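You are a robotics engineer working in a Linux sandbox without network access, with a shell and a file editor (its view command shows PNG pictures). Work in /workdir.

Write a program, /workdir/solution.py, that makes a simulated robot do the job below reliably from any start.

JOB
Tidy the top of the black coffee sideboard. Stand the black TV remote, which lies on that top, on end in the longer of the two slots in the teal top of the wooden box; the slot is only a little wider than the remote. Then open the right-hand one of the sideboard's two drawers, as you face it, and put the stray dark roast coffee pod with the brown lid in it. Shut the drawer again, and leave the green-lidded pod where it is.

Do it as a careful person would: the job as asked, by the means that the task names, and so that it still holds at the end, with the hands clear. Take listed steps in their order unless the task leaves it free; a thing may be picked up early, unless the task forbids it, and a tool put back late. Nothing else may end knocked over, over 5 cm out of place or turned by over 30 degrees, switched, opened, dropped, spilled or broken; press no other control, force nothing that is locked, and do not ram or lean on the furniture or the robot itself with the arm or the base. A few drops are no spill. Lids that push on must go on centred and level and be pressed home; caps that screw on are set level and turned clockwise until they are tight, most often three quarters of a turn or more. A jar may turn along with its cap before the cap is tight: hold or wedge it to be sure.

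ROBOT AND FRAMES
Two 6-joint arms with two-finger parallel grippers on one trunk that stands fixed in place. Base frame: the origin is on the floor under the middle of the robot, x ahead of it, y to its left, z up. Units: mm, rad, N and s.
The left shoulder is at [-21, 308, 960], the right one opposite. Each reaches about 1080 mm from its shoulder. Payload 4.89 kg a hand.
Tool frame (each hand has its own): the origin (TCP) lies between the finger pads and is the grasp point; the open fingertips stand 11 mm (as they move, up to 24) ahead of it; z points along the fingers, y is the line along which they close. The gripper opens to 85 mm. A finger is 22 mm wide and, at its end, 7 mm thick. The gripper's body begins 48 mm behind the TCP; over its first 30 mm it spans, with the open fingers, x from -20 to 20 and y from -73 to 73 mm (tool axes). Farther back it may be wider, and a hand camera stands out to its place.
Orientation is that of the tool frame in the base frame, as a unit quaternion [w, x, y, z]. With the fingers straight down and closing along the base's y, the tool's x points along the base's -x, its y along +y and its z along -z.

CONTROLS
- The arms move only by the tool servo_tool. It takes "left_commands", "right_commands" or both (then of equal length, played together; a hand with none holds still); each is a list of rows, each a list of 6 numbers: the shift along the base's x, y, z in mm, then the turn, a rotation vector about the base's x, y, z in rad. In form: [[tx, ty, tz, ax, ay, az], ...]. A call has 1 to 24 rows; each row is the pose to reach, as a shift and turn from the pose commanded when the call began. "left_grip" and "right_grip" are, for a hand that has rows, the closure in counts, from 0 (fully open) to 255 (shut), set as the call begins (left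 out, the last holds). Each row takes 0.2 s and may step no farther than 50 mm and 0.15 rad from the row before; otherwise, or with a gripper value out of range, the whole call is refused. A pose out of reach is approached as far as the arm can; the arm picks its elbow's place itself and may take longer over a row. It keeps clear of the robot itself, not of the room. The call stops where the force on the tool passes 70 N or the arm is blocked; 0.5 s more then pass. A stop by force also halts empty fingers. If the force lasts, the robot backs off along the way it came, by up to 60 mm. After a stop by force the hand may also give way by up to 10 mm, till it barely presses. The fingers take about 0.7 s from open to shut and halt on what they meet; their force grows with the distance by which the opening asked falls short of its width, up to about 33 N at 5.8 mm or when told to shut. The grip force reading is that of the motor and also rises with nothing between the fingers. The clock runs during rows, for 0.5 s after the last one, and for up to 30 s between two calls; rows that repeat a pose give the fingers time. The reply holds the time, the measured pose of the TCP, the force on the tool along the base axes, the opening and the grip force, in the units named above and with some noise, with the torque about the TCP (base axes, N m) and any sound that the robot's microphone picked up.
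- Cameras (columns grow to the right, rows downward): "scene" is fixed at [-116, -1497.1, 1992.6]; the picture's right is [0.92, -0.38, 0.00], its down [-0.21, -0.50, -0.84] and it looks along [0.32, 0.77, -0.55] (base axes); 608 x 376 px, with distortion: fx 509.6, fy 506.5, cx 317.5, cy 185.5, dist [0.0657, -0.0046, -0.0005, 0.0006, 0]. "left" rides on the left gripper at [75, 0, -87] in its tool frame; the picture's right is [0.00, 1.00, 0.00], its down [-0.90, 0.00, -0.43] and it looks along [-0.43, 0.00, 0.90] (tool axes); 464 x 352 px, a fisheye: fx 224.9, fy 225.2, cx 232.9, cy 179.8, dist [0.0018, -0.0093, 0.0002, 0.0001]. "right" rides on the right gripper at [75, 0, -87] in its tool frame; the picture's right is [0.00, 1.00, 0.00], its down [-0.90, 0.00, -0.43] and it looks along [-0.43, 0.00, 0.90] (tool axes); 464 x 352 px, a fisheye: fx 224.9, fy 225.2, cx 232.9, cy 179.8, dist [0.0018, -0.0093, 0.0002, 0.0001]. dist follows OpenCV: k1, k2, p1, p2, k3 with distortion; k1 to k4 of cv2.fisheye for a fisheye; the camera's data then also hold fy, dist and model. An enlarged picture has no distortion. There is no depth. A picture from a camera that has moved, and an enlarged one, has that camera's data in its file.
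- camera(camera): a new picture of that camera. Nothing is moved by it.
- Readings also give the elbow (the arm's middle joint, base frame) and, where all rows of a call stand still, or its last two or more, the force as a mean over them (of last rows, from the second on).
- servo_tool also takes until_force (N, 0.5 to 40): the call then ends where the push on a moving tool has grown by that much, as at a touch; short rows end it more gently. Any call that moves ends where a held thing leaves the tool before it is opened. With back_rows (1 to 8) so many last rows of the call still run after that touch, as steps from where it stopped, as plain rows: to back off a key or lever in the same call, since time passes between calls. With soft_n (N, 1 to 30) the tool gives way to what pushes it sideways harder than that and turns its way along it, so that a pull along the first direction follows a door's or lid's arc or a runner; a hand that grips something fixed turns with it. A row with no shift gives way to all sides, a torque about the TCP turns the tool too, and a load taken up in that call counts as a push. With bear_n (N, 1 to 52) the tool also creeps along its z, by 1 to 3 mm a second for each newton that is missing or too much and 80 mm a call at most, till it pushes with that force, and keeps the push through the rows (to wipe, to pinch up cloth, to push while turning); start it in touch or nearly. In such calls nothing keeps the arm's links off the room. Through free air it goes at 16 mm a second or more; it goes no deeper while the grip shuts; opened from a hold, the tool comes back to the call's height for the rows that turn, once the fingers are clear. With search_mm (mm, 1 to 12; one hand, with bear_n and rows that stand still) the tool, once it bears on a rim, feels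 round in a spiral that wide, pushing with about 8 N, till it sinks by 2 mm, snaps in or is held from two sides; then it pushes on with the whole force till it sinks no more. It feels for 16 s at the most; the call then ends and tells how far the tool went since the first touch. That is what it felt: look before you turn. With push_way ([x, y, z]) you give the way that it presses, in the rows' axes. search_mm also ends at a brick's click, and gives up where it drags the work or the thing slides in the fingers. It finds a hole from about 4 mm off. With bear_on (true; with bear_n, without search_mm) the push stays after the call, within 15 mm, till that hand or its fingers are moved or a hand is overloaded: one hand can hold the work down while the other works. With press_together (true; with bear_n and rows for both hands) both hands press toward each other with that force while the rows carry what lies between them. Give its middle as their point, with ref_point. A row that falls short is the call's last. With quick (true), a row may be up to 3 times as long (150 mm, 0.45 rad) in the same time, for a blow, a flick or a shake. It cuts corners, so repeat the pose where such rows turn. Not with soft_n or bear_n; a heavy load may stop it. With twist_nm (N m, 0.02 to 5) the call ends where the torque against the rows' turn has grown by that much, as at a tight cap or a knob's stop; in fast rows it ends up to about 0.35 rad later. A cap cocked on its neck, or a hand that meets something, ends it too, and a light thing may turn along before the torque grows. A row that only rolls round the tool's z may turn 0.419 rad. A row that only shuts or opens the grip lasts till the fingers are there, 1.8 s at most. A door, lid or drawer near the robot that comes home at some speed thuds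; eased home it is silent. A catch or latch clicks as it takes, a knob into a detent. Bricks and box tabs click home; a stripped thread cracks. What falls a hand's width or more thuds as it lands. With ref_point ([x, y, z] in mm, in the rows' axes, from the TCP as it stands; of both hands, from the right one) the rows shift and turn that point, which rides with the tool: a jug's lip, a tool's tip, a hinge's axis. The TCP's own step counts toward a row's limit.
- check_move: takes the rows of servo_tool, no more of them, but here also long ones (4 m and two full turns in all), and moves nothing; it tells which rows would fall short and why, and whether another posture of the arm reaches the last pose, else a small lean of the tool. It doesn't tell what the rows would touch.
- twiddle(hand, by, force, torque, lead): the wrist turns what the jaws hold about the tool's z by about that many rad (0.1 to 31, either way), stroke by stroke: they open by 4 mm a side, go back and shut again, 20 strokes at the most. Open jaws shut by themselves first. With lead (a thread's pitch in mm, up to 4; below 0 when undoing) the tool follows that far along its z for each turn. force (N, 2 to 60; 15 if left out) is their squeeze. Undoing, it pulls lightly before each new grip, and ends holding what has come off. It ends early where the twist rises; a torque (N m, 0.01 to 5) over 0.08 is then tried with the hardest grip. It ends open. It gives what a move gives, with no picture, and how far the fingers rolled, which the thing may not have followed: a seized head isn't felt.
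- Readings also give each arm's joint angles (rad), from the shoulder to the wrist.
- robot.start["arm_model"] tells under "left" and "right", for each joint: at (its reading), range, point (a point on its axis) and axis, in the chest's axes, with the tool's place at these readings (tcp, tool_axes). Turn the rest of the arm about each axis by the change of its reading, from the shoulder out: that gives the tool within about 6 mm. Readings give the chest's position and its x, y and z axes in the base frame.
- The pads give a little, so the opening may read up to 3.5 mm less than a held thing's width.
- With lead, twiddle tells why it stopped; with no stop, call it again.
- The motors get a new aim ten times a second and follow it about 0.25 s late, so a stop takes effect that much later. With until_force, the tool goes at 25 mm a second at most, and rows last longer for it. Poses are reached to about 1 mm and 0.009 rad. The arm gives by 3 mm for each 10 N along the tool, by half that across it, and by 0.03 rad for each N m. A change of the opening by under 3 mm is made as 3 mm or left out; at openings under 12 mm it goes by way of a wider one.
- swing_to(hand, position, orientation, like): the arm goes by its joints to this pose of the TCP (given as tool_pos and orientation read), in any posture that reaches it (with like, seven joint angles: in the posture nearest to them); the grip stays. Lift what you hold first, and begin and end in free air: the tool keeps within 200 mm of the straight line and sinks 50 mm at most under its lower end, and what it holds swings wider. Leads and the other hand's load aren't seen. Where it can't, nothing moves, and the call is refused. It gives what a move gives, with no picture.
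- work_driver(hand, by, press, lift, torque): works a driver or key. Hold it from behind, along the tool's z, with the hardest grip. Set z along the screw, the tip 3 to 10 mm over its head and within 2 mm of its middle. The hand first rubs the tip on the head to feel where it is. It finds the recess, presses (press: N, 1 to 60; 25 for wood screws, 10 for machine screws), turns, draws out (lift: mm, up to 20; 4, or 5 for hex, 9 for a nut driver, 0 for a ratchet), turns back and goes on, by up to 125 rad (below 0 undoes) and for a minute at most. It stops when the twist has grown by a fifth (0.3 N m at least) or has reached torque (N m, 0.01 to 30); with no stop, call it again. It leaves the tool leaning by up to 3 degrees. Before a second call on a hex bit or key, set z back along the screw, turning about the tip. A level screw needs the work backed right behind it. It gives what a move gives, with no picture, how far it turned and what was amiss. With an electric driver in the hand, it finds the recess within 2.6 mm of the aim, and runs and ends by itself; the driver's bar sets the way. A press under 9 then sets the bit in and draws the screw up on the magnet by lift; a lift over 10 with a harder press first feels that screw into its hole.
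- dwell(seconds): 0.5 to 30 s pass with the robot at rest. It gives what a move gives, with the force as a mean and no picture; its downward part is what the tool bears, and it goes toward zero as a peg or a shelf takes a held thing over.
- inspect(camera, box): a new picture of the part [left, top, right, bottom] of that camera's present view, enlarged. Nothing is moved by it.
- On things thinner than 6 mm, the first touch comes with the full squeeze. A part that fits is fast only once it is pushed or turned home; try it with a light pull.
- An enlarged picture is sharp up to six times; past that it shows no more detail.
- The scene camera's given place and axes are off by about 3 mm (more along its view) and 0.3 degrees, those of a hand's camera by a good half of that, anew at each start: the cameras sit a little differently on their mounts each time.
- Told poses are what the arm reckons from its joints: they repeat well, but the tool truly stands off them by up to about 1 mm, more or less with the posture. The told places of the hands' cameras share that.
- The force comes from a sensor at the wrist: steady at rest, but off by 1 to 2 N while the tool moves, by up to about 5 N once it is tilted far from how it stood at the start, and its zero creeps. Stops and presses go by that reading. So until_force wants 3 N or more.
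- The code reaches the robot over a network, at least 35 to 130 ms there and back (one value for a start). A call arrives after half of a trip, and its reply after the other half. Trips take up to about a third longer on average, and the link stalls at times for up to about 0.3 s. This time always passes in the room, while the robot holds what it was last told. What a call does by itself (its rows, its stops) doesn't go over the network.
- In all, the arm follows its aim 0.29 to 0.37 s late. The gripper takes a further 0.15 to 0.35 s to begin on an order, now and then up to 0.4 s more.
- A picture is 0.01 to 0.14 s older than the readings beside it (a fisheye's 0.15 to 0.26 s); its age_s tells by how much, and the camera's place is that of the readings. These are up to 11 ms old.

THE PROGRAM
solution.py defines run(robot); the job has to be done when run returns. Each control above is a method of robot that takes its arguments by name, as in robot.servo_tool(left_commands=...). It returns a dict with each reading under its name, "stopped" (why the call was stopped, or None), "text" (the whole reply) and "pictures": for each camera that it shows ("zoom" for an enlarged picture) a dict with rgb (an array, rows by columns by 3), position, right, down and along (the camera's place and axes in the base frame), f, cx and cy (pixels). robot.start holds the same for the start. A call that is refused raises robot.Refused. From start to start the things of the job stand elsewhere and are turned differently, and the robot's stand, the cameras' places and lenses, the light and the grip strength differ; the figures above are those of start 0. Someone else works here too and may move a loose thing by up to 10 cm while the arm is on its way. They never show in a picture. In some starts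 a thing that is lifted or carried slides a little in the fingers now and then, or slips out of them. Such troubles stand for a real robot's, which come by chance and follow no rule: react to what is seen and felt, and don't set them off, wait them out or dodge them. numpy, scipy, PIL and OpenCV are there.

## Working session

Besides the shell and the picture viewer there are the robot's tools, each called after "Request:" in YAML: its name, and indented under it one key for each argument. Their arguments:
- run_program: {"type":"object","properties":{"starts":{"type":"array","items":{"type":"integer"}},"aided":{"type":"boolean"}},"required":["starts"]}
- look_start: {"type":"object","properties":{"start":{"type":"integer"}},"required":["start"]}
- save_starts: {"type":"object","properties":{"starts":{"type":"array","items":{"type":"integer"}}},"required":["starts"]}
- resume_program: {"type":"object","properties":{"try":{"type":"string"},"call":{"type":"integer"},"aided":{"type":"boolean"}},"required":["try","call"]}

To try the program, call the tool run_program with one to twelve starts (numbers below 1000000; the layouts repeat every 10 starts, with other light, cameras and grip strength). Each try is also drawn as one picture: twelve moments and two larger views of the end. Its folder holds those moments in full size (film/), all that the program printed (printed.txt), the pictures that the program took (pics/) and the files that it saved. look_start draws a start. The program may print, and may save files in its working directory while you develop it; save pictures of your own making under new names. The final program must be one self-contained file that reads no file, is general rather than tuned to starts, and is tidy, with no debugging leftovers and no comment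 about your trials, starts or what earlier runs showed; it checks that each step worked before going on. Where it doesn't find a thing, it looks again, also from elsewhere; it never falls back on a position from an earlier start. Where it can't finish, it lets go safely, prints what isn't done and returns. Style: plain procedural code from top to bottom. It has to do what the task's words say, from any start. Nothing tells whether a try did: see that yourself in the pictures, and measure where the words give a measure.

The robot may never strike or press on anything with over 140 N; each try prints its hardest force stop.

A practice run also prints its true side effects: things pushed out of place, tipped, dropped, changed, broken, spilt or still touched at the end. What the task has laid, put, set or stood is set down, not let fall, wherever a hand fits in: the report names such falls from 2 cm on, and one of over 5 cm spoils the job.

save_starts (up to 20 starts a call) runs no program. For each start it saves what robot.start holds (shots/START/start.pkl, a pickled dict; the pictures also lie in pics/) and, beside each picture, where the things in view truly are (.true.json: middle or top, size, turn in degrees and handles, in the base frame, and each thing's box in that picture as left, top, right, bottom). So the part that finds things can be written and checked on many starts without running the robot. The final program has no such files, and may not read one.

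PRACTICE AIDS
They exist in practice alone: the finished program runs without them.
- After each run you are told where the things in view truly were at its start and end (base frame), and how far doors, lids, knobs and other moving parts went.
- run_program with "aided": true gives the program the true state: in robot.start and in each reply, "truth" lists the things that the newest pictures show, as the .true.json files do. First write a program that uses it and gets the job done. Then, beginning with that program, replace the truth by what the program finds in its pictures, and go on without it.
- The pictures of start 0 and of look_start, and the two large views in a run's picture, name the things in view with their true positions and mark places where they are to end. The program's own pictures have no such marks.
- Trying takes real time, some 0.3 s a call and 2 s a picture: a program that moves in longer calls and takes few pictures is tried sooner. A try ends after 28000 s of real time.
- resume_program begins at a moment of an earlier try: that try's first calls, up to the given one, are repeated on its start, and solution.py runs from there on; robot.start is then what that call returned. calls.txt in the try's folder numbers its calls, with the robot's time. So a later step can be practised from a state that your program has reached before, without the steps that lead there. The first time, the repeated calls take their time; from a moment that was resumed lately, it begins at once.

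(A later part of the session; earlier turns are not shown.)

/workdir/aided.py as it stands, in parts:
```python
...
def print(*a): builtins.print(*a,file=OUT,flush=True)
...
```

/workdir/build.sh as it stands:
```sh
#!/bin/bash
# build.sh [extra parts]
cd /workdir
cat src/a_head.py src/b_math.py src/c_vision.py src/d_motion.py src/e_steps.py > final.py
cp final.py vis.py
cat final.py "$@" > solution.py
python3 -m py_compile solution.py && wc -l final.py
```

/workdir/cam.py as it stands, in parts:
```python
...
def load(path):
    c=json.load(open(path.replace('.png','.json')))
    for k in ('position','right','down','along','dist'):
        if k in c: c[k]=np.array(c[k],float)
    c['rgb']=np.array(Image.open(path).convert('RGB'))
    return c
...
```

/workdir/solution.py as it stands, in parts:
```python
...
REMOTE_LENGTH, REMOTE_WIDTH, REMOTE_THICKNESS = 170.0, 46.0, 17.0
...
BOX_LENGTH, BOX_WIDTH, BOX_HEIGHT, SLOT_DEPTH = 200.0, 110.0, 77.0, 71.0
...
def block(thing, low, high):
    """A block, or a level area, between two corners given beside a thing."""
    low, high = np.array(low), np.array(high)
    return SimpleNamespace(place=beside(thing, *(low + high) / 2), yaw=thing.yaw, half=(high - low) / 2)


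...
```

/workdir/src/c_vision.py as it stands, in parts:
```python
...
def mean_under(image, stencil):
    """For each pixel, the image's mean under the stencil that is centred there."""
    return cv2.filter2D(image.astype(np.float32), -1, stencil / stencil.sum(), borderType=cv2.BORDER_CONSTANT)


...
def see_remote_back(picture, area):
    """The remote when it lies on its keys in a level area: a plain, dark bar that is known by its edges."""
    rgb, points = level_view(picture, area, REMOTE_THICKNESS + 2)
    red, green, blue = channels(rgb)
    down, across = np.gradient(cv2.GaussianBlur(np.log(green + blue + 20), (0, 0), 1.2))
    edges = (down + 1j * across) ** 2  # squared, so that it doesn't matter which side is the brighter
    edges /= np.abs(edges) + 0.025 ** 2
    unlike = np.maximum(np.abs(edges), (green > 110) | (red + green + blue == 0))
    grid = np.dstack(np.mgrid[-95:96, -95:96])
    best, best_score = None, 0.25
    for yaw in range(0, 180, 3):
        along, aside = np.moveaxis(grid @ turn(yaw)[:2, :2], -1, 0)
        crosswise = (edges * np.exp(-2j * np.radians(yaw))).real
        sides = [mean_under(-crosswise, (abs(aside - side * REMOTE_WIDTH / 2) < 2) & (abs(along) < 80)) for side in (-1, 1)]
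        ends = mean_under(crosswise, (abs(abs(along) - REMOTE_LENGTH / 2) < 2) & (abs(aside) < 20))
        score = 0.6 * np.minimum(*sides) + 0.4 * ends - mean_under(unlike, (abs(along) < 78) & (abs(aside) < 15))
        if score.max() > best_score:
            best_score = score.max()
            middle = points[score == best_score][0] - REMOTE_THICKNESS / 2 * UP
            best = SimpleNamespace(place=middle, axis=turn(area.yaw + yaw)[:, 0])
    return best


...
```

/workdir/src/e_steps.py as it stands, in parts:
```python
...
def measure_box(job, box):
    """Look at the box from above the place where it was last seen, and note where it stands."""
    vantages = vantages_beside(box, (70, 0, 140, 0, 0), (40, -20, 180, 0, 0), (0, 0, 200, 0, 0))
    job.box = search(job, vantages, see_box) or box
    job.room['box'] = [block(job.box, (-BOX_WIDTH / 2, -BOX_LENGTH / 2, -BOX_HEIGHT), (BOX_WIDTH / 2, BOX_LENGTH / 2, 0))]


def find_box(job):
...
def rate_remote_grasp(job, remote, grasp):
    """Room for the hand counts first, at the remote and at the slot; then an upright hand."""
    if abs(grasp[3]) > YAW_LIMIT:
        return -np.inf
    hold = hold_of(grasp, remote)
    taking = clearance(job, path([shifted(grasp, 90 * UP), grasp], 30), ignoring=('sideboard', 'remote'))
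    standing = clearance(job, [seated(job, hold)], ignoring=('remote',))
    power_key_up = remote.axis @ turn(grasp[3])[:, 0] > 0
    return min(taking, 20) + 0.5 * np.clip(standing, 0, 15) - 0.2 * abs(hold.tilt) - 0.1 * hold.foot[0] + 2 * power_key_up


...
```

```bash
cd /workdir && python3 - <<'EOF'
def sub(p,a,b):
    s=open(p).read(); assert s.count(a)==1,(p,a); open(p,'w').write(s.replace(a,b))
sub('src/c_vision.py',"""        sides = [mean_under(-crosswise, (abs(aside - side * REMOTE_WIDTH / 2) < 2) & (abs(along) < 80)) for side in (-1, 1)]
""","""        sides = [mean_under(-crosswise, (abs(aside - side * REMOTE_WIDTH / 2) < 2) & (abs(along) < 80))
                 for side in (-1, 1)]
""")
sub('src/e_steps.py',"""    job.room['box'] = [block(job.box, (-BOX_WIDTH / 2, -BOX_LENGTH / 2, -BOX_HEIGHT), (BOX_WIDTH / 2, BOX_LENGTH / 2, 0))]
""","""    job.room['box'] = [block(job.box, (-BOX_WIDTH / 2, -BOX_LENGTH / 2, -BOX_HEIGHT),
                             (BOX_WIDTH / 2, BOX_LENGTH / 2, 0))]
""")
sub('src/e_steps.py',"""    return min(taking, 20) + 0.5 * np.clip(standing, 0, 15) - 0.2 * abs(hold.tilt) - 0.1 * hold.foot[0] + 2 * power_key_up
""","""    return (min(taking, 20) + 0.5 * np.clip(standing, 0, 15)
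            - 0.2 * abs(hold.tilt) - 0.1 * hold.foot[0] + 2 * power_key_up)
""")
EOF
./build.sh; awk 'length>120{print FILENAME": "FNR": "length}' solution.py; grep -n -i "open(\|pickle\|truth\|start" solution.py; md5sum solution.py
```

```text
913 final.py
900:    job = SimpleNamespace(robot=robot, reading=robot.start, asked=85, gains=1.0, room={}, out=0, pod_taken=False)
9f35653389d45dbd60052dd310c75095  solution.py
```

Request:
run_program:
  starts: [30,31,32,33,34,35,36,37,38,39]
  aided: false

```text
start 30: the program ran to its end; ended at 168 s after 105 calls; force stops 0; side effects: none; picture: runs/013_start30/film.png
truly, at the start (base frame, mm): tv remote middle [861.0, -319.0, 928.0], turned -23.0 degrees; coffee pod drawer middle [645.0, -120.0, 802.0], slid to 0.0 (shut 0.0, open 288.0); dark roast coffee pod middle [534.0, -159.0, 941.0], turned -82.0 degrees; brew button middle [588.0, 15.0, 1114.0], slid to -0.0 (shut 0.0, open 2.0); cup size dial middle [575.0, -72.0, 1137.0], turned to 0.0 degrees (shut 0.0, open 100.0); brewer lid middle [683.0, -30.0, 1200.0], turned to -0.0 degrees (shut 0.0, open 80.0); pod coffee brewer middle [710.0, 32.0, 1050.0], turned -90.0 degrees; brewer water tank middle [765.0, 115.0, 1042.0], turned -90.0 degrees; frother button middle [570.0, 310.0, 941.0], slid to -0.0 (shut 0.0, open 2.0); shape sorter middle [630.0, -310.0, 958.0], turned 90.0 degrees; milk frother base middle [630.0, 310.0, 943.0], turned -90.0 degrees; tea drawer middle [645.0, 300.0, 802.0], slid to 0.0 (shut 0.0, open 288.0)
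truly, at the end (base frame, mm): tv remote middle [629.0, -261.0, 1012.0], turned 90.0 degrees; coffee pod drawer middle [645.0, -120.0, 802.0], slid to -0.0 (shut 0.0, open 288.0); dark roast coffee pod middle [576.0, -86.0, 792.0], turned -11.0 degrees; volume down button middle [620.0, -261.0, 1027.0], slid to -0.0 (shut 0.0, open 2.0); cup size dial middle [575.0, -72.0, 1137.0], turned to 0.0 degrees (shut 0.0, open 100.0); volume up button middle [620.0, -261.0, 997.0], slid to -0.0 (shut 0.0, open 2.0); brew button middle [588.0, 15.0, 1114.0], slid to -0.0 (shut 0.0, open 2.0); shape sorter middle [630.0, -310.0, 958.0], turned 90.0 degrees; frother button middle [570.0, 310.0, 941.0], slid to -0.0 (shut 0.0, open 2.0); brewer lid middle [683.0, -30.0, 1200.0], turned to -0.0 degrees (shut 0.0, open 80.0); milk frother base middle [630.0, 310.0, 943.0], turned -90.0 degrees; brewer water tank middle [765.0, 115.0, 1042.0], turned -90.0 degrees; decaf coffee pod middle [570.0, 470.0, 941.0], turned -90.0 degrees; pod coffee brewer middle [710.0, 32.0, 1050.0], turned -90.0 degrees
truly, parts that move: coffee pod drawer slides from 0 (shut) to 288 (open) mm: 0 at the start, 0 to 203.4 on the way, -0 at the end; brew button slides from 0 (shut) to 2 (open) mm: -0 at the start, -0 to -0 on the way, -0 at the end; cup size dial turns from 0 (shut) to 100 (open) degrees: 0 at the start, 0 to 0 on the way, 0 at the end; brewer lid turns from 0 (shut) to 80 (open) degrees: -0 at the start, -0 to -0 on the way, -0 at the end; frother button slides from 0 (shut) to 2 (open) mm: -0 at the start, -0 to -0 on the way, -0 at the end; tea drawer slides from 0 (shut) to 288 (open) mm: 0 at the start, 0 to 0 on the way, 0 at the end; volume down button slides from 0 (shut)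 to 2 (open) mm: -0 at the start, -0 to -0 on the way, -0 at the end; volume up button slides from 0 (shut) to 2 (open) mm: -0 at the start, -0 to -0 on the way, -0 at the end

start 31: the program ran to its end; ended at 170 s after 103 calls; force stops 0; side effects: none; picture: runs/013_start31/film.png
truly, at the start (base frame, mm): tv remote middle [820.0, -315.0, 928.0], turned -132.0 degrees; coffee pod drawer middle [645.0, -120.0, 802.0], slid to 0.0 (shut 0.0, open 288.0); dark roast coffee pod middle [550.0, -157.0, 941.0], turned 59.0 degrees; brew button middle [588.0, 15.0, 1114.0], slid to -0.0 (shut 0.0, open 2.0); cup size dial middle [575.0, -72.0, 1137.0], turned to 0.0 degrees (shut 0.0, open 100.0); brewer lid middle [683.0, -30.0, 1200.0], turned to -0.0 degrees (shut 0.0, open 80.0); shape sorter middle [630.0, -310.0, 958.0], turned 90.0 degrees; pod coffee brewer middle [710.0, 32.0, 1050.0], turned -90.0 degrees; brewer water tank middle [765.0, 115.0, 1042.0], turned -90.0 degrees; frother button middle [570.0, 310.0, 941.0], slid to -0.0 (shut 0.0, open 2.0)
truly, at the end (base frame, mm): tv remote middle [628.0, -261.0, 1012.0], turned -90.0 degrees; coffee pod drawer middle [645.0, -120.0, 802.0], slid to 0.0 (shut 0.0, open 288.0); dark roast coffee pod middle [573.0, -86.0, 792.0], turned 119.0 degrees; remote power button middle [618.0, -261.0, 1067.0], slid to -0.0 (shut 0.0, open 2.0); volume up button middle [618.0, -261.0, 1027.0], slid to -0.0 (shut 0.0, open 2.0); cup size dial middle [575.0, -72.0, 1137.0], turned to 0.0 degrees (shut 0.0, open 100.0); brew button middle [588.0, 15.0, 1114.0], slid to -0.0 (shut 0.0, open 2.0); volume down button middle [618.0, -261.0, 997.0], slid to -0.0 (shut 0.0, open 2.0);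 shape sorter middle [630.0, -310.0, 958.0], turned 90.0 degrees; frother button middle [570.0, 310.0, 941.0], slid to -0.0 (shut 0.0, open 2.0); brewer lid middle [683.0, -30.0, 1200.0], turned to -0.0 degrees (shut 0.0, open 80.0); milk frother base middle [630.0, 310.0, 943.0], turned -90.0 degrees; brewer water tank middle [765.0, 115.0, 1042.0], turned -90.0 degrees; decaf coffee pod middle [570.0, 470.0, 941.0], turned -90.0 degrees; pod coffee brewer middle [710.0, 32.0, 1050.0], turned -90.0 degrees
truly, parts that move: coffee pod drawer slides from 0 (shut) to 288 (open) mm: 0 at the start, 0 to 200.8 on the way, 0 at the end; brew button slides from 0 (shut) to 2 (open) mm: -0 at the start, -0 to -0 on the way, -0 at the end; cup size dial turns from 0 (shut) to 100 (open) degrees: 0 at the start, 0 to 0 on the way, 0 at the end; brewer lid turns from 0 (shut) to 80 (open) degrees: -0 at the start, -0 to -0 on the way, -0 at the end; frother button slides from 0 (shut) to 2 (open) mm: -0 at the start, -0 to -0 on the way, -0 at the end; volume down button slides from 0 (shut) to 2 (open) mm: -0 at the start, -0 to -0 on the way, -0 at the end; volume up button slides from 0 (shut) to 2 (open) mm: -0 at the start, -0 to -0 on the way, -0 at the end; remote power button slides from 0 (shut) to 2 (open) mm: -0 at the start, -0 to -0 on the way, -0 at the end

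start 32: the program ran to its end; ended at 204 s after 132 calls; force stops 0; side effects: none; picture: runs/013_start32/film.png
truly, at the start (base frame, mm): tv remote middle [848.0, -202.0, 928.0], turned 109.0 degrees; coffee pod drawer middle [645.0, -120.0, 802.0], slid to 0.0 (shut 0.0, open 288.0); dark roast coffee pod middle [547.0, -162.0, 941.0], turned 154.0 degrees; brew button middle [588.0, 15.0, 1114.0], slid to -0.0 (shut 0.0, open 2.0); cup size dial middle [575.0, -72.0, 1137.0], turned to 0.0 degrees (shut 0.0, open 100.0); brewer lid middle [683.0, -30.0, 1200.0], turned to -0.0 degrees (shut 0.0, open 80.0); shape sorter middle [630.0, -310.0, 958.0], turned 90.0 degrees; pod coffee brewer middle [710.0, 32.0, 1050.0], turned -90.0 degrees; brewer water tank middle [765.0, 115.0, 1042.0], turned -90.0 degrees; frother button middle [570.0, 310.0, 941.0], slid to -0.0 (shut 0.0, open 2.0); milk frother base middle [630.0, 310.0, 943.0], turned -90.0 degrees; remote power button middle [796.0, -220.0, 938.0], slid to -0.0 (shut 0.0, open 2.0); volume up button middle [834.0, -207.0, 938.0], slid to -0.0 (shut 0.0, open 2.0)
truly, at the end (base frame, mm): tv remote middle [630.0, -263.0, 1012.0], turned -90.0 degrees; coffee pod drawer middle [645.0, -120.0, 802.0], slid to -0.0 (shut 0.0, open 288.0); dark roast coffee pod middle [575.0, -91.0, 792.0], turned -144.0 degrees; remote power button middle [620.0, -263.0, 1067.0], slid to -0.0 (shut 0.0, open 2.0); volume up button middle [620.0, -263.0, 1027.0], slid to -0.0 (shut 0.0, open 2.0); brew button middle [588.0, 15.0, 1114.0], slid to -0.0 (shut 0.0, open 2.0); volume down button middle [620.0, -263.0, 997.0], slid to -0.0 (shut 0.0, open 2.0); shape sorter middle [630.0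, -310.0, 958.0], turned 90.0 degrees; frother button middle [570.0, 310.0, 941.0], slid to -0.0 (shut 0.0, open 2.0); brewer lid middle [683.0, -30.0, 1200.0], turned to -0.0 degrees (shut 0.0, open 80.0); milk frother base middle [630.0, 310.0, 943.0], turned -90.0 degrees; brewer water tank middle [765.0, 115.0, 1042.0], turned -90.0 degrees; decaf coffee pod middle [570.0, 470.0, 941.0], turned -90.0 degrees; pod coffee brewer middle [710.0, 32.0, 1050.0], turned -90.0 degrees
truly, parts that move: coffee pod drawer slides from 0 (shut) to 288 (open) mm: 0 at the start, 0 to 198.2 on the way, -0 at the end; brew button slides from 0 (shut) to 2 (open) mm: -0 at the start, -0 to -0 on the way, -0 at the end; cup size dial turns from 0 (shut) to 100 (open) degrees: 0 at the start, 0 to 0 on the way, 0 at the end; brewer lid turns from 0 (shut) to 80 (open) degrees: -0 at the start, -0 to -0 on the way, -0 at the end; frother button slides from 0 (shut) to 2 (open) mm: -0 at the start, -0 to -0 on the way, -0 at the end; remote power button slides from 0 (shut) to 2 (open) mm: -0 at the start, -0 to -0 on the way, -0 at the end; volume up button slides from 0 (shut) to 2 (open) mm: -0 at the start, -0 to -0 on the way, -0 at the end; volume down button slides from 0 (shut) to 2 (open) mm: -0 at the start, -0 to -0 on the way, -0 at the end

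start 33: the program ran to its end; ended at 172 s after 104 calls; force stops 0; side effects: none; picture: runs/013_start33/film.png
truly, at the start (base frame, mm): tv remote middle [831.0, -317.0, 928.0], turned -176.0 degrees; long sorter hole top [630.0, -261.0, 926.0], turned 90.0 degrees; coffee pod drawer middle [645.0, -120.0, 802.0], slid to 0.0 (shut 0.0, open 288.0); dark roast coffee pod middle [550.0, -200.0, 941.0], turned -90.0 degrees; cup size dial middle [575.0, -72.0, 1137.0], turned to 0.0 degrees (shut 0.0, open 100.0); brew button middle [588.0, 15.0, 1114.0], slid to -0.0 (shut 0.0, open 2.0); brewer lid middle [683.0, -30.0, 1200.0], turned to -0.0 degrees (shut 0.0, open 80.0); pod coffee brewer middle [710.0, 32.0, 1050.0], turned -90.0 degrees; brewer water tank middle [765.0, 115.0, 1042.0], turned -90.0 degrees; shape sorter middle [630.0, -310.0, 958.0], turned 90.0 degrees; frother button middle [570.0, 310.0, 941.0], slid to -0.0 (shut 0.0, open 2.0); milk frother base middle [630.0, 310.0, 943.0], turned -90.0 degrees; remote power button middle [835.0, -372.0, 938.0], slid to -0.0 (shut 0.0, open 2.0); volume up button middle [832.0, -332.0, 938.0], slid to -0.0 (shut 0.0, open 2.0)
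truly, at the end (base frame, mm): tv remote middle [630.0, -262.0, 1012.0], turned -91.0 degrees; long sorter hole top [630.0, -261.0, 926.0], turned 90.0 degrees; coffee pod drawer middle [645.0, -120.0, 802.0], slid to 0.0 (shut 0.0, open 288.0); dark roast coffee pod middle [576.0, -87.0, 792.0], turned -36.0 degrees; remote power button middle [620.0, -262.0, 1067.0], slid to -0.0 (shut 0.0, open 2.0); volume up button middle [620.0, -262.0, 1027.0], slid to -0.0 (shut 0.0, open 2.0); cup size dial middle [575.0, -72.0, 1137.0], turned to 0.0 degrees (shut 0.0, open 100.0); brew button middle [588.0, 15.0, 1114.0], slid to -0.0 (shut 0.0, open 2.0); volume down button middle [620.0, -262.0, 997.0], slid to -0.0 (shut 0.0, open 2.0); shape sorter middle [630.0, -310.0, 958.0], turned 90.0 degrees; frother button middle [570.0, 310.0, 941.0], slid to -0.0 (shut 0.0, open 2.0); brewer lid middle [683.0, -30.0, 1200.0], turned to -0.0 degrees (shut 0.0, open 80.0); milk frother base middle [630.0, 310.0, 943.0], turned -90.0 degrees; brewer water tank middle [765.0, 115.0, 1042.0], turned -90.0 degrees; decaf coffee pod middle [570.0, 470.0, 941.0], turned -90.0 degrees; pod coffee brewer middle [710.0, 32.0, 1050.0], turned -90.0 degrees
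truly, parts that move: coffee pod drawer slides from 0 (shut) to 288 (open) mm: 0 at the start, 0 to 200.5 on the way, 0 at the end; cup size dial turns from 0 (shut) to 100 (open) degrees: 0 at the start, 0 to 0 on the way, 0 at the end; brew button slides from 0 (shut) to 2 (open) mm: -0 at the start, -0 to -0 on the way, -0 at the end; brewer lid turns from 0 (shut) to 80 (open) degrees: -0 at the start, -0 to -0 on the way, -0 at the end; frother button slides from 0 (shut) to 2 (open) mm: -0 at the start, -0 to -0 on the way, -0 at the end; remote power button slides from 0 (shut) to 2 (open) mm: -0 at the start, -0 to -0 on the way, -0 at the end; volume up button slides from 0 (shut) to 2 (open) mm: -0 at the start, -0 to -0 on the way, -0 at the end; volume down button slides from 0 (shut) to 2 (open) mm: -0 at the start, -0 to -0 on the way, -0 at the end

start 34: the program ran to its end; ended at 179 s after 105 calls; force stops 0; side effects: none; picture: runs/013_start34/film.png
truly, at the start (base frame, mm): tv remote middle [804.0, -231.0, 928.0], turned 133.0 degrees; coffee pod drawer middle [645.0, -120.0, 802.0], slid to 0.0 (shut 0.0, open 288.0); dark roast coffee pod middle [565.0, -161.0, 941.0], turned 59.0 degrees; cup size dial middle [575.0, -72.0, 1137.0], turned to 0.0 degrees (shut 0.0, open 100.0); brew button middle [588.0, 15.0, 1114.0], slid to -0.0 (shut 0.0, open 2.0); brewer lid middle [683.0, -30.0, 1200.0], turned to -0.0 degrees (shut 0.0, open 80.0); shape sorter middle [630.0, -310.0, 958.0], turned 90.0 degrees; pod coffee brewer middle [710.0, 32.0, 1050.0], turned -90.0 degrees; brewer water tank middle [765.0, 115.0, 1042.0], turned -90.0 degrees; frother button middle [570.0, 310.0, 941.0], slid to -0.0 (shut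 0.0, open 2.0)
truly, at the end (base frame, mm): tv remote middle [628.0, -264.0, 1012.0], turned -90.0 degrees; coffee pod drawer middle [645.0, -120.0, 802.0], slid to -0.0 (shut 0.0, open 288.0); remote power button middle [619.0, -264.0, 1067.0], slid to -0.0 (shut 0.0, open 2.0); volume up button middle [619.0, -264.0, 1027.0], slid to -0.0 (shut 0.0, open 2.0); cup size dial middle [575.0, -72.0, 1137.0], turned to 0.0 degrees (shut 0.0, open 100.0); volume down button middle [619.0, -264.0, 997.0], slid to -0.0 (shut 0.0, open 2.0); brew button middle [588.0, 15.0, 1114.0], slid to -0.0 (shut 0.0, open 2.0); shape sorter middle [630.0, -310.0, 958.0], turned 90.0 degrees; frother button middle [570.0, 310.0, 941.0], slid to -0.0 (shut 0.0, open 2.0); brewer lid middle [683.0, -30.0, 1200.0], turned to -0.0 degrees (shut 0.0, open 80.0); milk frother base middle [630.0, 310.0, 943.0], turned -90.0 degrees; brewer water tank middle [765.0, 115.0, 1042.0], turned -90.0 degrees; decaf coffee pod middle [570.0, 470.0, 941.0], turned -90.0 degrees; pod coffee brewer middle [710.0, 32.0, 1050.0], turned -90.0 degrees
truly, parts that move: coffee pod drawer slides from 0 (shut) to 288 (open) mm: 0 at the start, 0 to 199.7 on the way, -0 at the end; cup size dial turns from 0 (shut) to 100 (open) degrees: 0 at the start, 0 to 0 on the way, 0 at the end; brew button slides from 0 (shut) to 2 (open) mm: -0 at the start, -0 to -0 on the way, -0 at the end; brewer lid turns from 0 (shut) to 80 (open) degrees: -0 at the start, -0 to -0 on the way, -0 at the end; frother button slides from 0 (shut) to 2 (open) mm: -0 at the start, -0 to -0 on the way, -0 at the end; remote power button slides from 0 (shut) to 2 (open) mm: -0 at the start, -0 to -0 on the way, -0 at the end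; volume up button slides from 0 (shut) to 2 (open) mm: -0 at the start, -0 to -0 on the way, -0 at the end; volume down button slides from 0 (shut) to 2 (open) mm: -0 at the start, -0 to -0 on the way, -0 at the end

start 35: the program ran to its end; ended at 166 s after 105 calls; force stops 0; side effects: none; picture: runs/013_start35/film.png
truly, at the start (base frame, mm): tv remote middle [799.0, -231.0, 928.0], turned 54.0 degrees; coffee pod drawer middle [645.0, -120.0, 802.0], slid to 0.0 (shut 0.0, open 288.0); dark roast coffee pod middle [550.0, -200.0, 941.0], turned -90.0 degrees; brew button middle [588.0, 15.0, 1114.0], slid to -0.0 (shut 0.0, open 2.0); cup size dial middle [575.0, -72.0, 1137.0], turned to 0.0 degrees (shut 0.0, open 100.0); shape sorter middle [630.0, -310.0, 958.0], turned 90.0 degrees; brewer lid middle [683.0, -30.0, 1200.0], turned to -0.0 degrees (shut 0.0, open 80.0); pod coffee brewer middle [710.0, 32.0, 1050.0], turned -90.0 degrees; remote power button middle [754.0, -199.0, 938.0], slid to -0.0 (shut 0.0, open 2.0); frother button middle [570.0, 310.0, 941.0], slid to -0.0 (shut 0.0, open 2.0); volume up button middle [787.0, -222.0, 938.0], slid to -0.0 (shut 0.0, open 2.0); brewer water tank middle [765.0, 115.0, 1042.0], turned -90.0 degrees; milk frother base middle [630.0, 310.0, 943.0], turned -90.0 degrees
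truly, at the end (base frame, mm): tv remote middle [629.0, -262.0, 1012.0], turned -90.0 degrees; coffee pod drawer middle [645.0, -120.0, 802.0], slid to -0.0 (shut 0.0, open 288.0); dark roast coffee pod middle [573.0, -89.0, 792.0], turned -31.0 degrees; remote power button middle [620.0, -262.0, 1067.0], slid to -0.0 (shut 0.0, open 2.0); volume up button middle [620.0, -262.0, 1027.0], slid to -0.0 (shut 0.0, open 2.0); cup size dial middle [575.0, -72.0, 1137.0], turned to 0.0 degrees (shut 0.0, open 100.0); brew button middle [588.0, 15.0, 1114.0], slid to -0.0 (shut 0.0, open 2.0); volume down button middle [620.0, -262.0, 997.0], slid to -0.0 (shut 0.0, open 2.0); shape sorter middle [630.0, -310.0, 958.0], turned 90.0 degrees; frother button middle [570.0, 310.0, 941.0], slid to -0.0 (shut 0.0, open 2.0); brewer lid middle [683.0, -30.0, 1200.0], turned to -0.0 degrees (shut 0.0, open 80.0); milk frother base middle [630.0, 310.0, 943.0], turned -90.0 degrees; brewer water tank middle [765.0, 115.0, 1042.0], turned -90.0 degrees; decaf coffee pod middle [570.0, 470.0, 941.0], turned -90.0 degrees; pod coffee brewer middle [710.0, 32.0, 1050.0], turned -90.0 degrees
truly, parts that move: coffee pod drawer slides from 0 (shut) to 288 (open) mm: 0 at the start, 0 to 201.8 on the way, -0 at the end; brew button slides from 0 (shut) to 2 (open) mm: -0 at the start, -0 to -0 on the way, -0 at the end; cup size dial turns from 0 (shut) to 100 (open) degrees: 0 at the start, 0 to 0 on the way, 0 at the end; brewer lid turns from 0 (shut) to 80 (open) degrees: -0 at the start, -0 to -0 on the way, -0 at the end; remote power button slides from 0 (shut) to 2 (open) mm: -0 at the start, -0 to -0 on the way, -0 at the end; frother button slides from 0 (shut) to 2 (open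) mm: -0 at the start, -0 to -0 on the way, -0 at the end; volume up button slides from 0 (shut) to 2 (open) mm: -0 at the start, -0 to -0 on the way, -0 at the end; volume down button slides from 0 (shut) to 2 (open) mm: -0 at the start, -0 to -0 on the way, -0 at the end

start 36: the program ran to its end; ended at 198 s after 131 calls; force stops 0; side effects: none; picture: runs/013_start36/film.png
truly, at the start (base frame, mm): tv remote middle [823.0, -243.0, 928.0], turned -70.0 degrees; coffee pod drawer middle [645.0, -120.0, 802.0], slid to 0.0 (shut 0.0, open 288.0); dark roast coffee pod middle [572.0, -165.0, 941.0], turned -117.0 degrees; cup size dial middle [575.0, -72.0, 1137.0], turned to 0.0 degrees (shut 0.0, open 100.0); brew button middle [588.0, 15.0, 1114.0], slid to -0.0 (shut 0.0, open 2.0); brewer lid middle [683.0, -30.0, 1200.0], turned to -0.0 degrees (shut 0.0, open 80.0); shape sorter middle [630.0, -310.0, 958.0], turned 90.0 degrees; pod coffee brewer middle [710.0, 32.0, 1050.0], turned -90.0 degrees; brewer water tank middle [765.0, 115.0, 1042.0], turned -90.0 degrees
truly, at the end (base frame, mm): tv remote middle [630.0, -262.0, 1012.0], turned -90.0 degrees; coffee pod drawer middle [645.0, -120.0, 802.0], slid to -0.0 (shut 0.0, open 288.0); dark roast coffee pod middle [573.0, -87.0, 792.0], turned -43.0 degrees; remote power button middle [620.0, -262.0, 1067.0], slid to -0.0 (shut 0.0, open 2.0); volume up button middle [620.0, -262.0, 1027.0], slid to -0.0 (shut 0.0, open 2.0); cup size dial middle [575.0, -72.0, 1137.0], turned to 0.0 degrees (shut 0.0, open 100.0); brew button middle [588.0, 15.0, 1114.0], slid to -0.0 (shut 0.0, open 2.0); volume down button middle [620.0, -262.0, 997.0], slid to -0.0 (shut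 0.0, open 2.0); shape sorter middle [630.0, -310.0, 958.0], turned 90.0 degrees; frother button middle [570.0, 310.0, 941.0], slid to -0.0 (shut 0.0, open 2.0); brewer lid middle [683.0, -30.0, 1200.0], turned to -0.0 degrees (shut 0.0, open 80.0); milk frother base middle [630.0, 310.0, 943.0], turned -90.0 degrees; brewer water tank middle [765.0, 115.0, 1042.0], turned -90.0 degrees; decaf coffee pod middle [570.0, 470.0, 941.0], turned -90.0 degrees; pod coffee brewer middle [710.0, 32.0, 1050.0], turned -90.0 degrees
truly, parts that move: coffee pod drawer slides from 0 (shut) to 288 (open) mm: 0 at the start, 0 to 200.3 on the way, -0 at the end; cup size dial turns from 0 (shut) to 100 (open) degrees: 0 at the start, 0 to 0 on the way, 0 at the end; brew button slides from 0 (shut) to 2 (open) mm: -0 at the start, -0 to -0 on the way, -0 at the end; brewer lid turns from 0 (shut) to 80 (open) degrees: -0 at the start, -0 to -0 on the way, -0 at the end; frother button slides from 0 (shut) to 2 (open) mm: -0 at the start, -0 to -0 on the way, -0 at the end; volume down button slides from 0 (shut) to 2 (open) mm: -0 at the start, -0 to -0 on the way, -0 at the end; volume up button slides from 0 (shut) to 2 (open) mm: -0 at the start, -0 to -0 on the way, -0 at the end; remote power button slides from 0 (shut) to 2 (open) mm: -0 at the start, -0 to -0 on the way, -0 at the end

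start 37: the program ran to its end; ended at 190 s after 130 calls; force stops 0; side effects: none; picture: runs/013_start37/film.png
truly, at the start (base frame, mm): tv remote middle [808.0, -303.0, 928.0], turned 27.0 degrees; coffee pod drawer middle [645.0, -120.0, 802.0], slid to 0.0 (shut 0.0, open 288.0); dark roast coffee pod middle [526.0, -173.0, 941.0], turned -89.0 degrees; brew button middle [588.0, 15.0, 1114.0], slid to -0.0 (shut 0.0, open 2.0); cup size dial middle [575.0, -72.0, 1137.0], turned to 0.0 degrees (shut 0.0, open 100.0); brewer lid middle [683.0, -30.0, 1200.0], turned to -0.0 degrees (shut 0.0, open 80.0); shape sorter middle [630.0, -310.0, 958.0], turned 90.0 degrees; pod coffee brewer middle [710.0, 32.0, 1050.0], turned -90.0 degrees; frother button middle [570.0, 310.0, 941.0], slid to -0.0 (shut 0.0, open 2.0); brewer water tank middle [765.0, 115.0, 1042.0], turned -90.0 degrees
truly, at the end (base frame, mm): tv remote middle [626.0, -261.0, 1012.0], turned -89.0 degrees; coffee pod drawer middle [645.0, -120.0, 802.0], slid to 0.0 (shut 0.0, open 288.0); dark roast coffee pod middle [576.0, -84.0, 792.0], turned -100.0 degrees; remote power button middle [616.0, -261.0, 1067.0], slid to -0.0 (shut 0.0, open 2.0); volume up button middle [616.0, -261.0, 1027.0], slid to -0.0 (shut 0.0, open 2.0); cup size dial middle [575.0, -72.0, 1137.0], turned to 0.0 degrees (shut 0.0, open 100.0); volume down button middle [616.0, -261.0, 997.0], slid to -0.0 (shut 0.0, open 2.0); brew button middle [588.0, 15.0, 1114.0], slid to -0.0 (shut 0.0, open 2.0); shape sorter middle [630.0, -310.0, 958.0], turned 90.0 degrees; frother button middle [570.0, 310.0, 941.0], slid to -0.0 (shut 0.0, open 2.0); brewer lid middle [683.0, -30.0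, 1200.0], turned to -0.0 degrees (shut 0.0, open 80.0); milk frother base middle [630.0, 310.0, 943.0], turned -90.0 degrees; brewer water tank middle [765.0, 115.0, 1042.0], turned -90.0 degrees; decaf coffee pod middle [570.0, 470.0, 941.0], turned -90.0 degrees; pod coffee brewer middle [710.0, 32.0, 1050.0], turned -90.0 degrees
truly, parts that move: coffee pod drawer slides from 0 (shut) to 288 (open) mm: 0 at the start, 0 to 203.8 on the way, 0 at the end; brew button slides from 0 (shut) to 2 (open) mm: -0 at the start, -0 to -0 on the way, -0 at the end; cup size dial turns from 0 (shut) to 100 (open) degrees: 0 at the start, 0 to 0 on the way, 0 at the end; brewer lid turns from 0 (shut) to 80 (open) degrees: -0 at the start, -0 to -0 on the way, -0 at the end; frother button slides from 0 (shut) to 2 (open) mm: -0 at the start, -0 to -0 on the way, -0 at the end; remote power button slides from 0 (shut) to 2 (open) mm: -0 at the start, -0 to -0 on the way, -0 at the end; volume up button slides from 0 (shut) to 2 (open) mm: -0 at the start, -0 to -0 on the way, -0 at the end; volume down button slides from 0 (shut) to 2 (open) mm: -0 at the start, -0 to -0 on the way, -0 at the end

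start 38: the program ran to its end; ended at 211 s after 132 calls; force stops 0; side effects: none; picture: runs/013_start38/film.png
truly, at the start (base frame, mm): tv remote middle [845.0, -256.0, 928.0], turned 60.0 degrees; coffee pod drawer middle [645.0, -120.0, 802.0], slid to 0.0 (shut 0.0, open 288.0); dark roast coffee pod middle [579.0, -150.0, 941.0], turned 95.0 degrees; brew button middle [588.0, 15.0, 1114.0], slid to -0.0 (shut 0.0, open 2.0); cup size dial middle [575.0, -72.0, 1137.0], turned to 0.0 degrees (shut 0.0, open 100.0); brewer lid middle [683.0, -30.0, 1200.0], turned to -0.0 degrees (shut 0.0, open 80.0); shape sorter middle [630.0, -310.0, 958.0], turned 90.0 degrees; pod coffee brewer middle [710.0, 32.0, 1050.0], turned -90.0 degrees; brewer water tank middle [765.0, 115.0, 1042.0], turned -90.0 degrees; remote power button middle [797.0, -228.0, 938.0], slid to -0.0 (shut 0.0, open 2.0); frother button middle [570.0, 310.0, 941.0], slid to -0.0 (shut 0.0, open 2.0); volume up button middle [832.0, -248.0, 938.0], slid to -0.0 (shut 0.0, open 2.0); milk frother base middle [630.0, 310.0, 943.0], turned -90.0 degrees; volume down button middle [858.0, -264.0, 938.0], slid to -0.0 (shut 0.0, open 2.0); pumpkin dish towel middle [771.0, -417.0, 755.0], its own corners [[661.0, -419.0, 578.0], [883.0, -422.0, 585.0], [880.0, -402.0, 697.0], [656.0, -412.0, 704.0]], 6% lying open
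truly, at the end (base frame, mm): tv remote middle [630.0, -264.0, 1012.0], turned -90.0 degrees; coffee pod drawer middle [645.0, -120.0, 802.0], slid to -0.0 (shut 0.0, open 288.0); dark roast coffee pod middle [575.0, -89.0, 792.0], turned 178.0 degrees; remote power button middle [620.0, -264.0, 1067.0], slid to -0.0 (shut 0.0, open 2.0); volume up button middle [620.0, -264.0, 1027.0], slid to -0.0 (shut 0.0, open 2.0); cup size dial middle [575.0, -72.0, 1137.0], turned to 0.0 degrees (shut 0.0, open 100.0); brew button middle [588.0, 15.0, 1114.0], slid to -0.0 (shut 0.0, open 2.0); volume down button middle [620.0, -264.0, 997.0], slid to -0.0 (shut 0.0, open 2.0); shape sorter middle [630.0, -310.0, 958.0], turned 90.0 degrees; frother button middle [570.0, 310.0, 941.0], slid to -0.0 (shut 0.0, open 2.0); brewer lid middle [683.0, -30.0, 1200.0], turned to -0.0 degrees (shut 0.0, open 80.0); milk frother base middle [630.0, 310.0, 943.0], turned -90.0 degrees; brewer water tank middle [765.0, 115.0, 1042.0], turned -90.0 degrees; decaf coffee pod middle [570.0, 470.0, 941.0], turned -90.0 degrees; pod coffee brewer middle [710.0, 32.0, 1050.0], turned -90.0 degrees
truly, parts that move: coffee pod drawer slides from 0 (shut) to 288 (open) mm: 0 at the start, 0 to 199.7 on the way, -0 at the end; brew button slides from 0 (shut) to 2 (open) mm: -0 at the start, -0 to -0 on the way, -0 at the end; cup size dial turns from 0 (shut) to 100 (open) degrees: 0 at the start, 0 to 0 on the way, 0 at the end; brewer lid turns from 0 (shut) to 80 (open) degrees: -0 at the start, -0 to -0 on the way, -0 at the end; remote power button slides from 0 (shut) to 2 (open) mm: -0 at the start, -0 to -0 on the way, -0 at the end; frother button slides from 0 (shut) to 2 (open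) mm: -0 at the start, -0 to -0 on the way, -0 at the end; volume up button slides from 0 (shut) to 2 (open) mm: -0 at the start, -0 to -0 on the way, -0 at the end; volume down button slides from 0 (shut) to 2 (open) mm: -0 at the start, -0 to -0 on the way, -0 at the end

start 39: the program ran to its end; ended at 167 s after 103 calls; force stops 0; side effects: none; picture: runs/013_start39/film.png
truly, at the start (base frame, mm): tv remote middle [824.0, -239.0, 928.0], turned -12.0 degrees; coffee pod drawer middle [645.0, -120.0, 802.0], slid to 0.0 (shut 0.0, open 288.0); dark roast coffee pod middle [535.0, -159.0, 941.0], turned 43.0 degrees; brew button middle [588.0, 15.0, 1114.0], slid to -0.0 (shut 0.0, open 2.0); cup size dial middle [575.0, -72.0, 1137.0], turned to 0.0 degrees (shut 0.0, open 100.0); shape sorter middle [630.0, -310.0, 958.0], turned 90.0 degrees; brewer lid middle [683.0, -30.0, 1200.0], turned to -0.0 degrees (shut 0.0, open 80.0); pod coffee brewer middle [710.0, 32.0, 1050.0], turned -90.0 degrees; frother button middle [570.0, 310.0, 941.0], slid to -0.0 (shut 0.0, open 2.0); brewer water tank middle [765.0, 115.0, 1042.0], turned -90.0 degrees; volume down button middle [821.0, -254.0, 938.0], slid to -0.0 (shut 0.0, open 2.0); milk frother base middle [630.0, 310.0, 943.0], turned -90.0 degrees; volume up button middle [827.0, -224.0, 938.0], slid to -0.0 (shut 0.0, open 2.0)
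truly, at the end (base frame, mm): tv remote middle [641.0, -256.0, 999.0], turned -69.0 degrees; coffee pod drawer middle [645.0, -120.0, 802.0], slid to 0.0 (shut 0.0, open 288.0); dark roast coffee pod middle [574.0, -90.0, 792.0], turned 36.0 degrees; cup size dial middle [575.0, -72.0, 1137.0], turned to 0.0 degrees (shut 0.0, open 100.0); brew button middle [588.0, 15.0, 1114.0], slid to -0.0 (shut 0.0, open 2.0); volume down button middle [625.0, -264.0, 995.0], slid to -0.0 (shut 0.0, open 2.0); volume up button middle [641.0, -248.0, 1015.0], slid to -0.0 (shut 0.0, open 2.0); remote power button middle [662.0, -227.0, 1042.0], slid to -0.0 (shut 0.0, open 2.0); shape sorter middle [630.0, -310.0, 958.0], turned 90.0 degrees; frother button middle [570.0, 310.0, 941.0], slid to -0.0 (shut 0.0, open 2.0); brewer lid middle [683.0, -30.0, 1200.0], turned to -0.0 degrees (shut 0.0, open 80.0); milk frother base middle [630.0, 310.0, 943.0], turned -90.0 degrees; brewer water tank middle [765.0, 115.0, 1042.0], turned -90.0 degrees; decaf coffee pod middle [570.0, 470.0, 941.0], turned -90.0 degrees; pod coffee brewer middle [710.0, 32.0, 1050.0], turned -90.0 degrees
truly, parts that move: coffee pod drawer slides from 0 (shut) to 288 (open) mm: 0 at the start, 0 to 202.3 on the way, 0 at the end; brew button slides from 0 (shut) to 2 (open) mm: -0 at the start, -0 to -0 on the way, -0 at the end; cup size dial turns from 0 (shut) to 100 (open) degrees: 0 at the start, 0 to 0 on the way, 0 at the end; brewer lid turns from 0 (shut) to 80 (open) degrees: -0 at the start, -0 to -0 on the way, -0 at the end; frother button slides from 0 (shut) to 2 (open) mm: -0 at the start, -0 to -0 on the way, -0 at the end; volume down button slides from 0 (shut) to 2 (open) mm: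 -0 at the start, -0 to -0 on the way, -0 at the end; volume up button slides from 0 (shut) to 2 (open) mm: -0 at the start, -0 to -0 on the way, -0 at the end; remote power button slides from 0 (shut) to 2 (open) mm: -0 at the start, -0 to -0 on the way, -0 at the end
```

```bash
cd /workdir && cat runs/013_start39/printed.txt; sed -n 25,56p runs/013_start39/calls.txt | tr '\n' ';'; echo; ls runs/013_start39/pics | head -60; for s in 30 31 32 33 34 35 36 37 38; do echo -n "$s: "; cat runs/013_start$s/printed.txt; echo; done
```

```text
25 32.3 s servo_tool;26 33.4 s dwell;27 33.5 s camera;28 34.8 s servo_tool;29 36.0 s dwell;30 36.1 s camera;31 38.2 s servo_tool;32 39.8 s servo_tool;33 41.0 s dwell;34 41.1 s camera;35 45.2 s servo_tool;36 46.4 s dwell;37 46.6 s camera;38 51.5 s servo_tool;39 52.7 s dwell;40 52.9 s camera;41 54.0 s servo_tool;42 56.0 s servo_tool;43 57.6 s dwell;44 59.2 s servo_tool;45 61.1 s servo_tool;46 64.5 s servo_tool;47 65.6 s dwell;48 65.8 s camera;49 67.8 s servo_tool;50 68.9 s dwell;51 69.1 s camera;52 70.1 s servo_tool;53 75.7 s servo_tool;54 76.8 s dwell;55 77.0 s camera;56 81.6 s servo_tool;
000_left.json
000_left.png
000_right.json
000_right.png
000_scene.json
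000_scene.png
004_right.json
004_right.png
008_right.json
008_right.png
013_right.json
013_right.png
016_right.json
016_right.png
020_right.json
020_right.png
023_right.json
023_right.png
027_right.json
027_right.png
032_right.json
032_right.png
035_right.json
035_right.png
040_right.json
040_right.png
044_right.json
044_right.png
048_right.json
048_right.png
058_right.json
058_right.png
061_right.json
061_right.png
067_right.json
067_right.png
078_right.json
078_right.png
081_right.json
081_right.png
085_right.json
085_right.png
090_right.json
090_right.png
093_right.json
093_right.png
108_right.json
108_right.png
113_right.json
113_right.png
125_right.json
125_right.png
30: 
31: 
32: 
33: 
34: 
35: 
36: 
37: 
38: 
```

View /workdir/runs/013_start39/film.png

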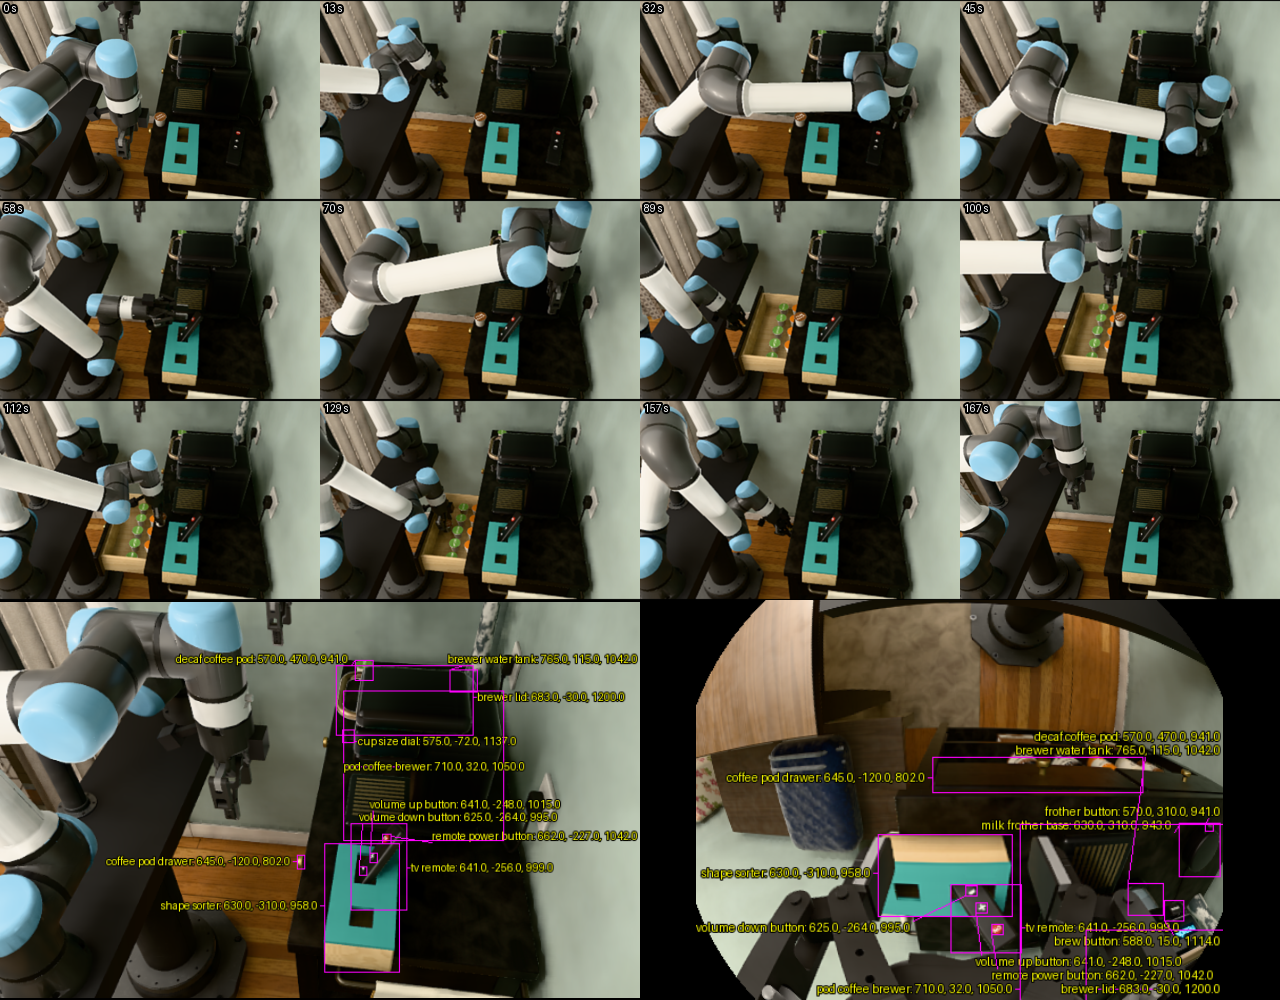

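```bash
cd /workdir && python3 - <<'EOF'
from PIL import Image
import json
ims=[Image.open(f'runs/013_start39/pics/{n}_right.png') for n in ('035','040','044','048')]
W,H=ims[0].size
s=Image.new('RGB',(2*W,2*H))
for i,m in enumerate(ims): s.paste(m,((i%2)*W,(i//2)*H))
s.save('pics/a.png')
for n in ('027','032','035','040','044','048'):
    j=json.load(open(f'runs/013_start39/pics/{n}_right.json')); print(n,j.get('position'),j.get('along'))
EOF
cat dev.py; cat src/y_drop.py
```

```text
027 [705.7, -262.5, 1219.1] [0.427, 0.0061, -0.9042]
032 [815.9, -278.2, 1121.6] [0.0939, 0.4115, -0.9065]
035 [815.8, -277.6, 1059.8] [0.0877, 0.4298, -0.8987]
040 [814.4, -278.5, 1028.6] [0.099, 0.438, -0.8936]
044 [751.9, -262.0, 1049.3] [0.4425, 0.0062, -0.8967]
048 [529.1, -263.4, 1071.7] [0.8959, 0.0022, 0.4443]
import pickle,glob,numpy as np,cv2
from PIL import Image
np.set_printoptions(precision=1,suppress=True,linewidth=200)
def logs(pat):
    for f in sorted(glob.glob(f'runs/{pat}/log.pkl')):
        yield f.split('/')[1],pickle.load(open(f,'rb'))
def things(l):
    t=l['truth']
    return t if isinstance(t,list) else (t or {}).get('things',[])
def thing(l,n):
    for t in things(l):
        if t['name']==n: return t
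def sheet(ims,n,out='pics/a.png',g=1):
    h=max(i.shape[0] for i in ims); w=max(i.shape[1] for i in ims)
    im=np.zeros((h*((len(ims)+n-1)//n),w*n,3),np.uint8)
    for k,i in enumerate(ims): im[k//n*h:k//n*h+i.shape[0],k%n*w:k%n*w+i.shape[1]]=i if i.ndim==3 else i[...,None]
    Image.fromarray((255*(im/255)**g).astype(np.uint8)).save(out)


# ================= practice only: open the fingers on the way, once, to exercise the recovery
_PLAN = {861: ('stand_remote', 0.50), 820: ('stand_remote', 0.62), 848: ('stand_remote', 0.72), 831: ('stand_remote', 0.82),
         804: ('stand_remote', 0.91), 799: ('stand_remote', 1.0)}
_POD = {861: 0.35, 820: 0.5, 848: 0.2, 831: 0.65, 804: 1.0}
_DONE = set()
_move = move
def move(job, *goals, step=30, side='right'):
    import sys
    t = job.robot.start.get('truth'); t = t if isinstance(t, list) else (t or {}).get('things', [])
    key = int([x for x in t if x['name'] == 'tv remote'][0]['centre'][0])
    who = sys._getframe(1).f_code.co_name
    share = _PLAN[key][1] if who == 'stand_remote' and key in _PLAN else _POD.get(key) if who == 'stow_pod' else None
    if share and who not in _DONE:
        _DONE.add(who)
        p = path([present_pose(job), *goals], step)
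        _move(job, *p[:max(1, round(share * len(p)))], step=step)
        grip(job, 56)
        raise Trouble('test drop at %s' % np.round(present_pose(job)))
    return _move(job, *goals, step=step, side=side)
```

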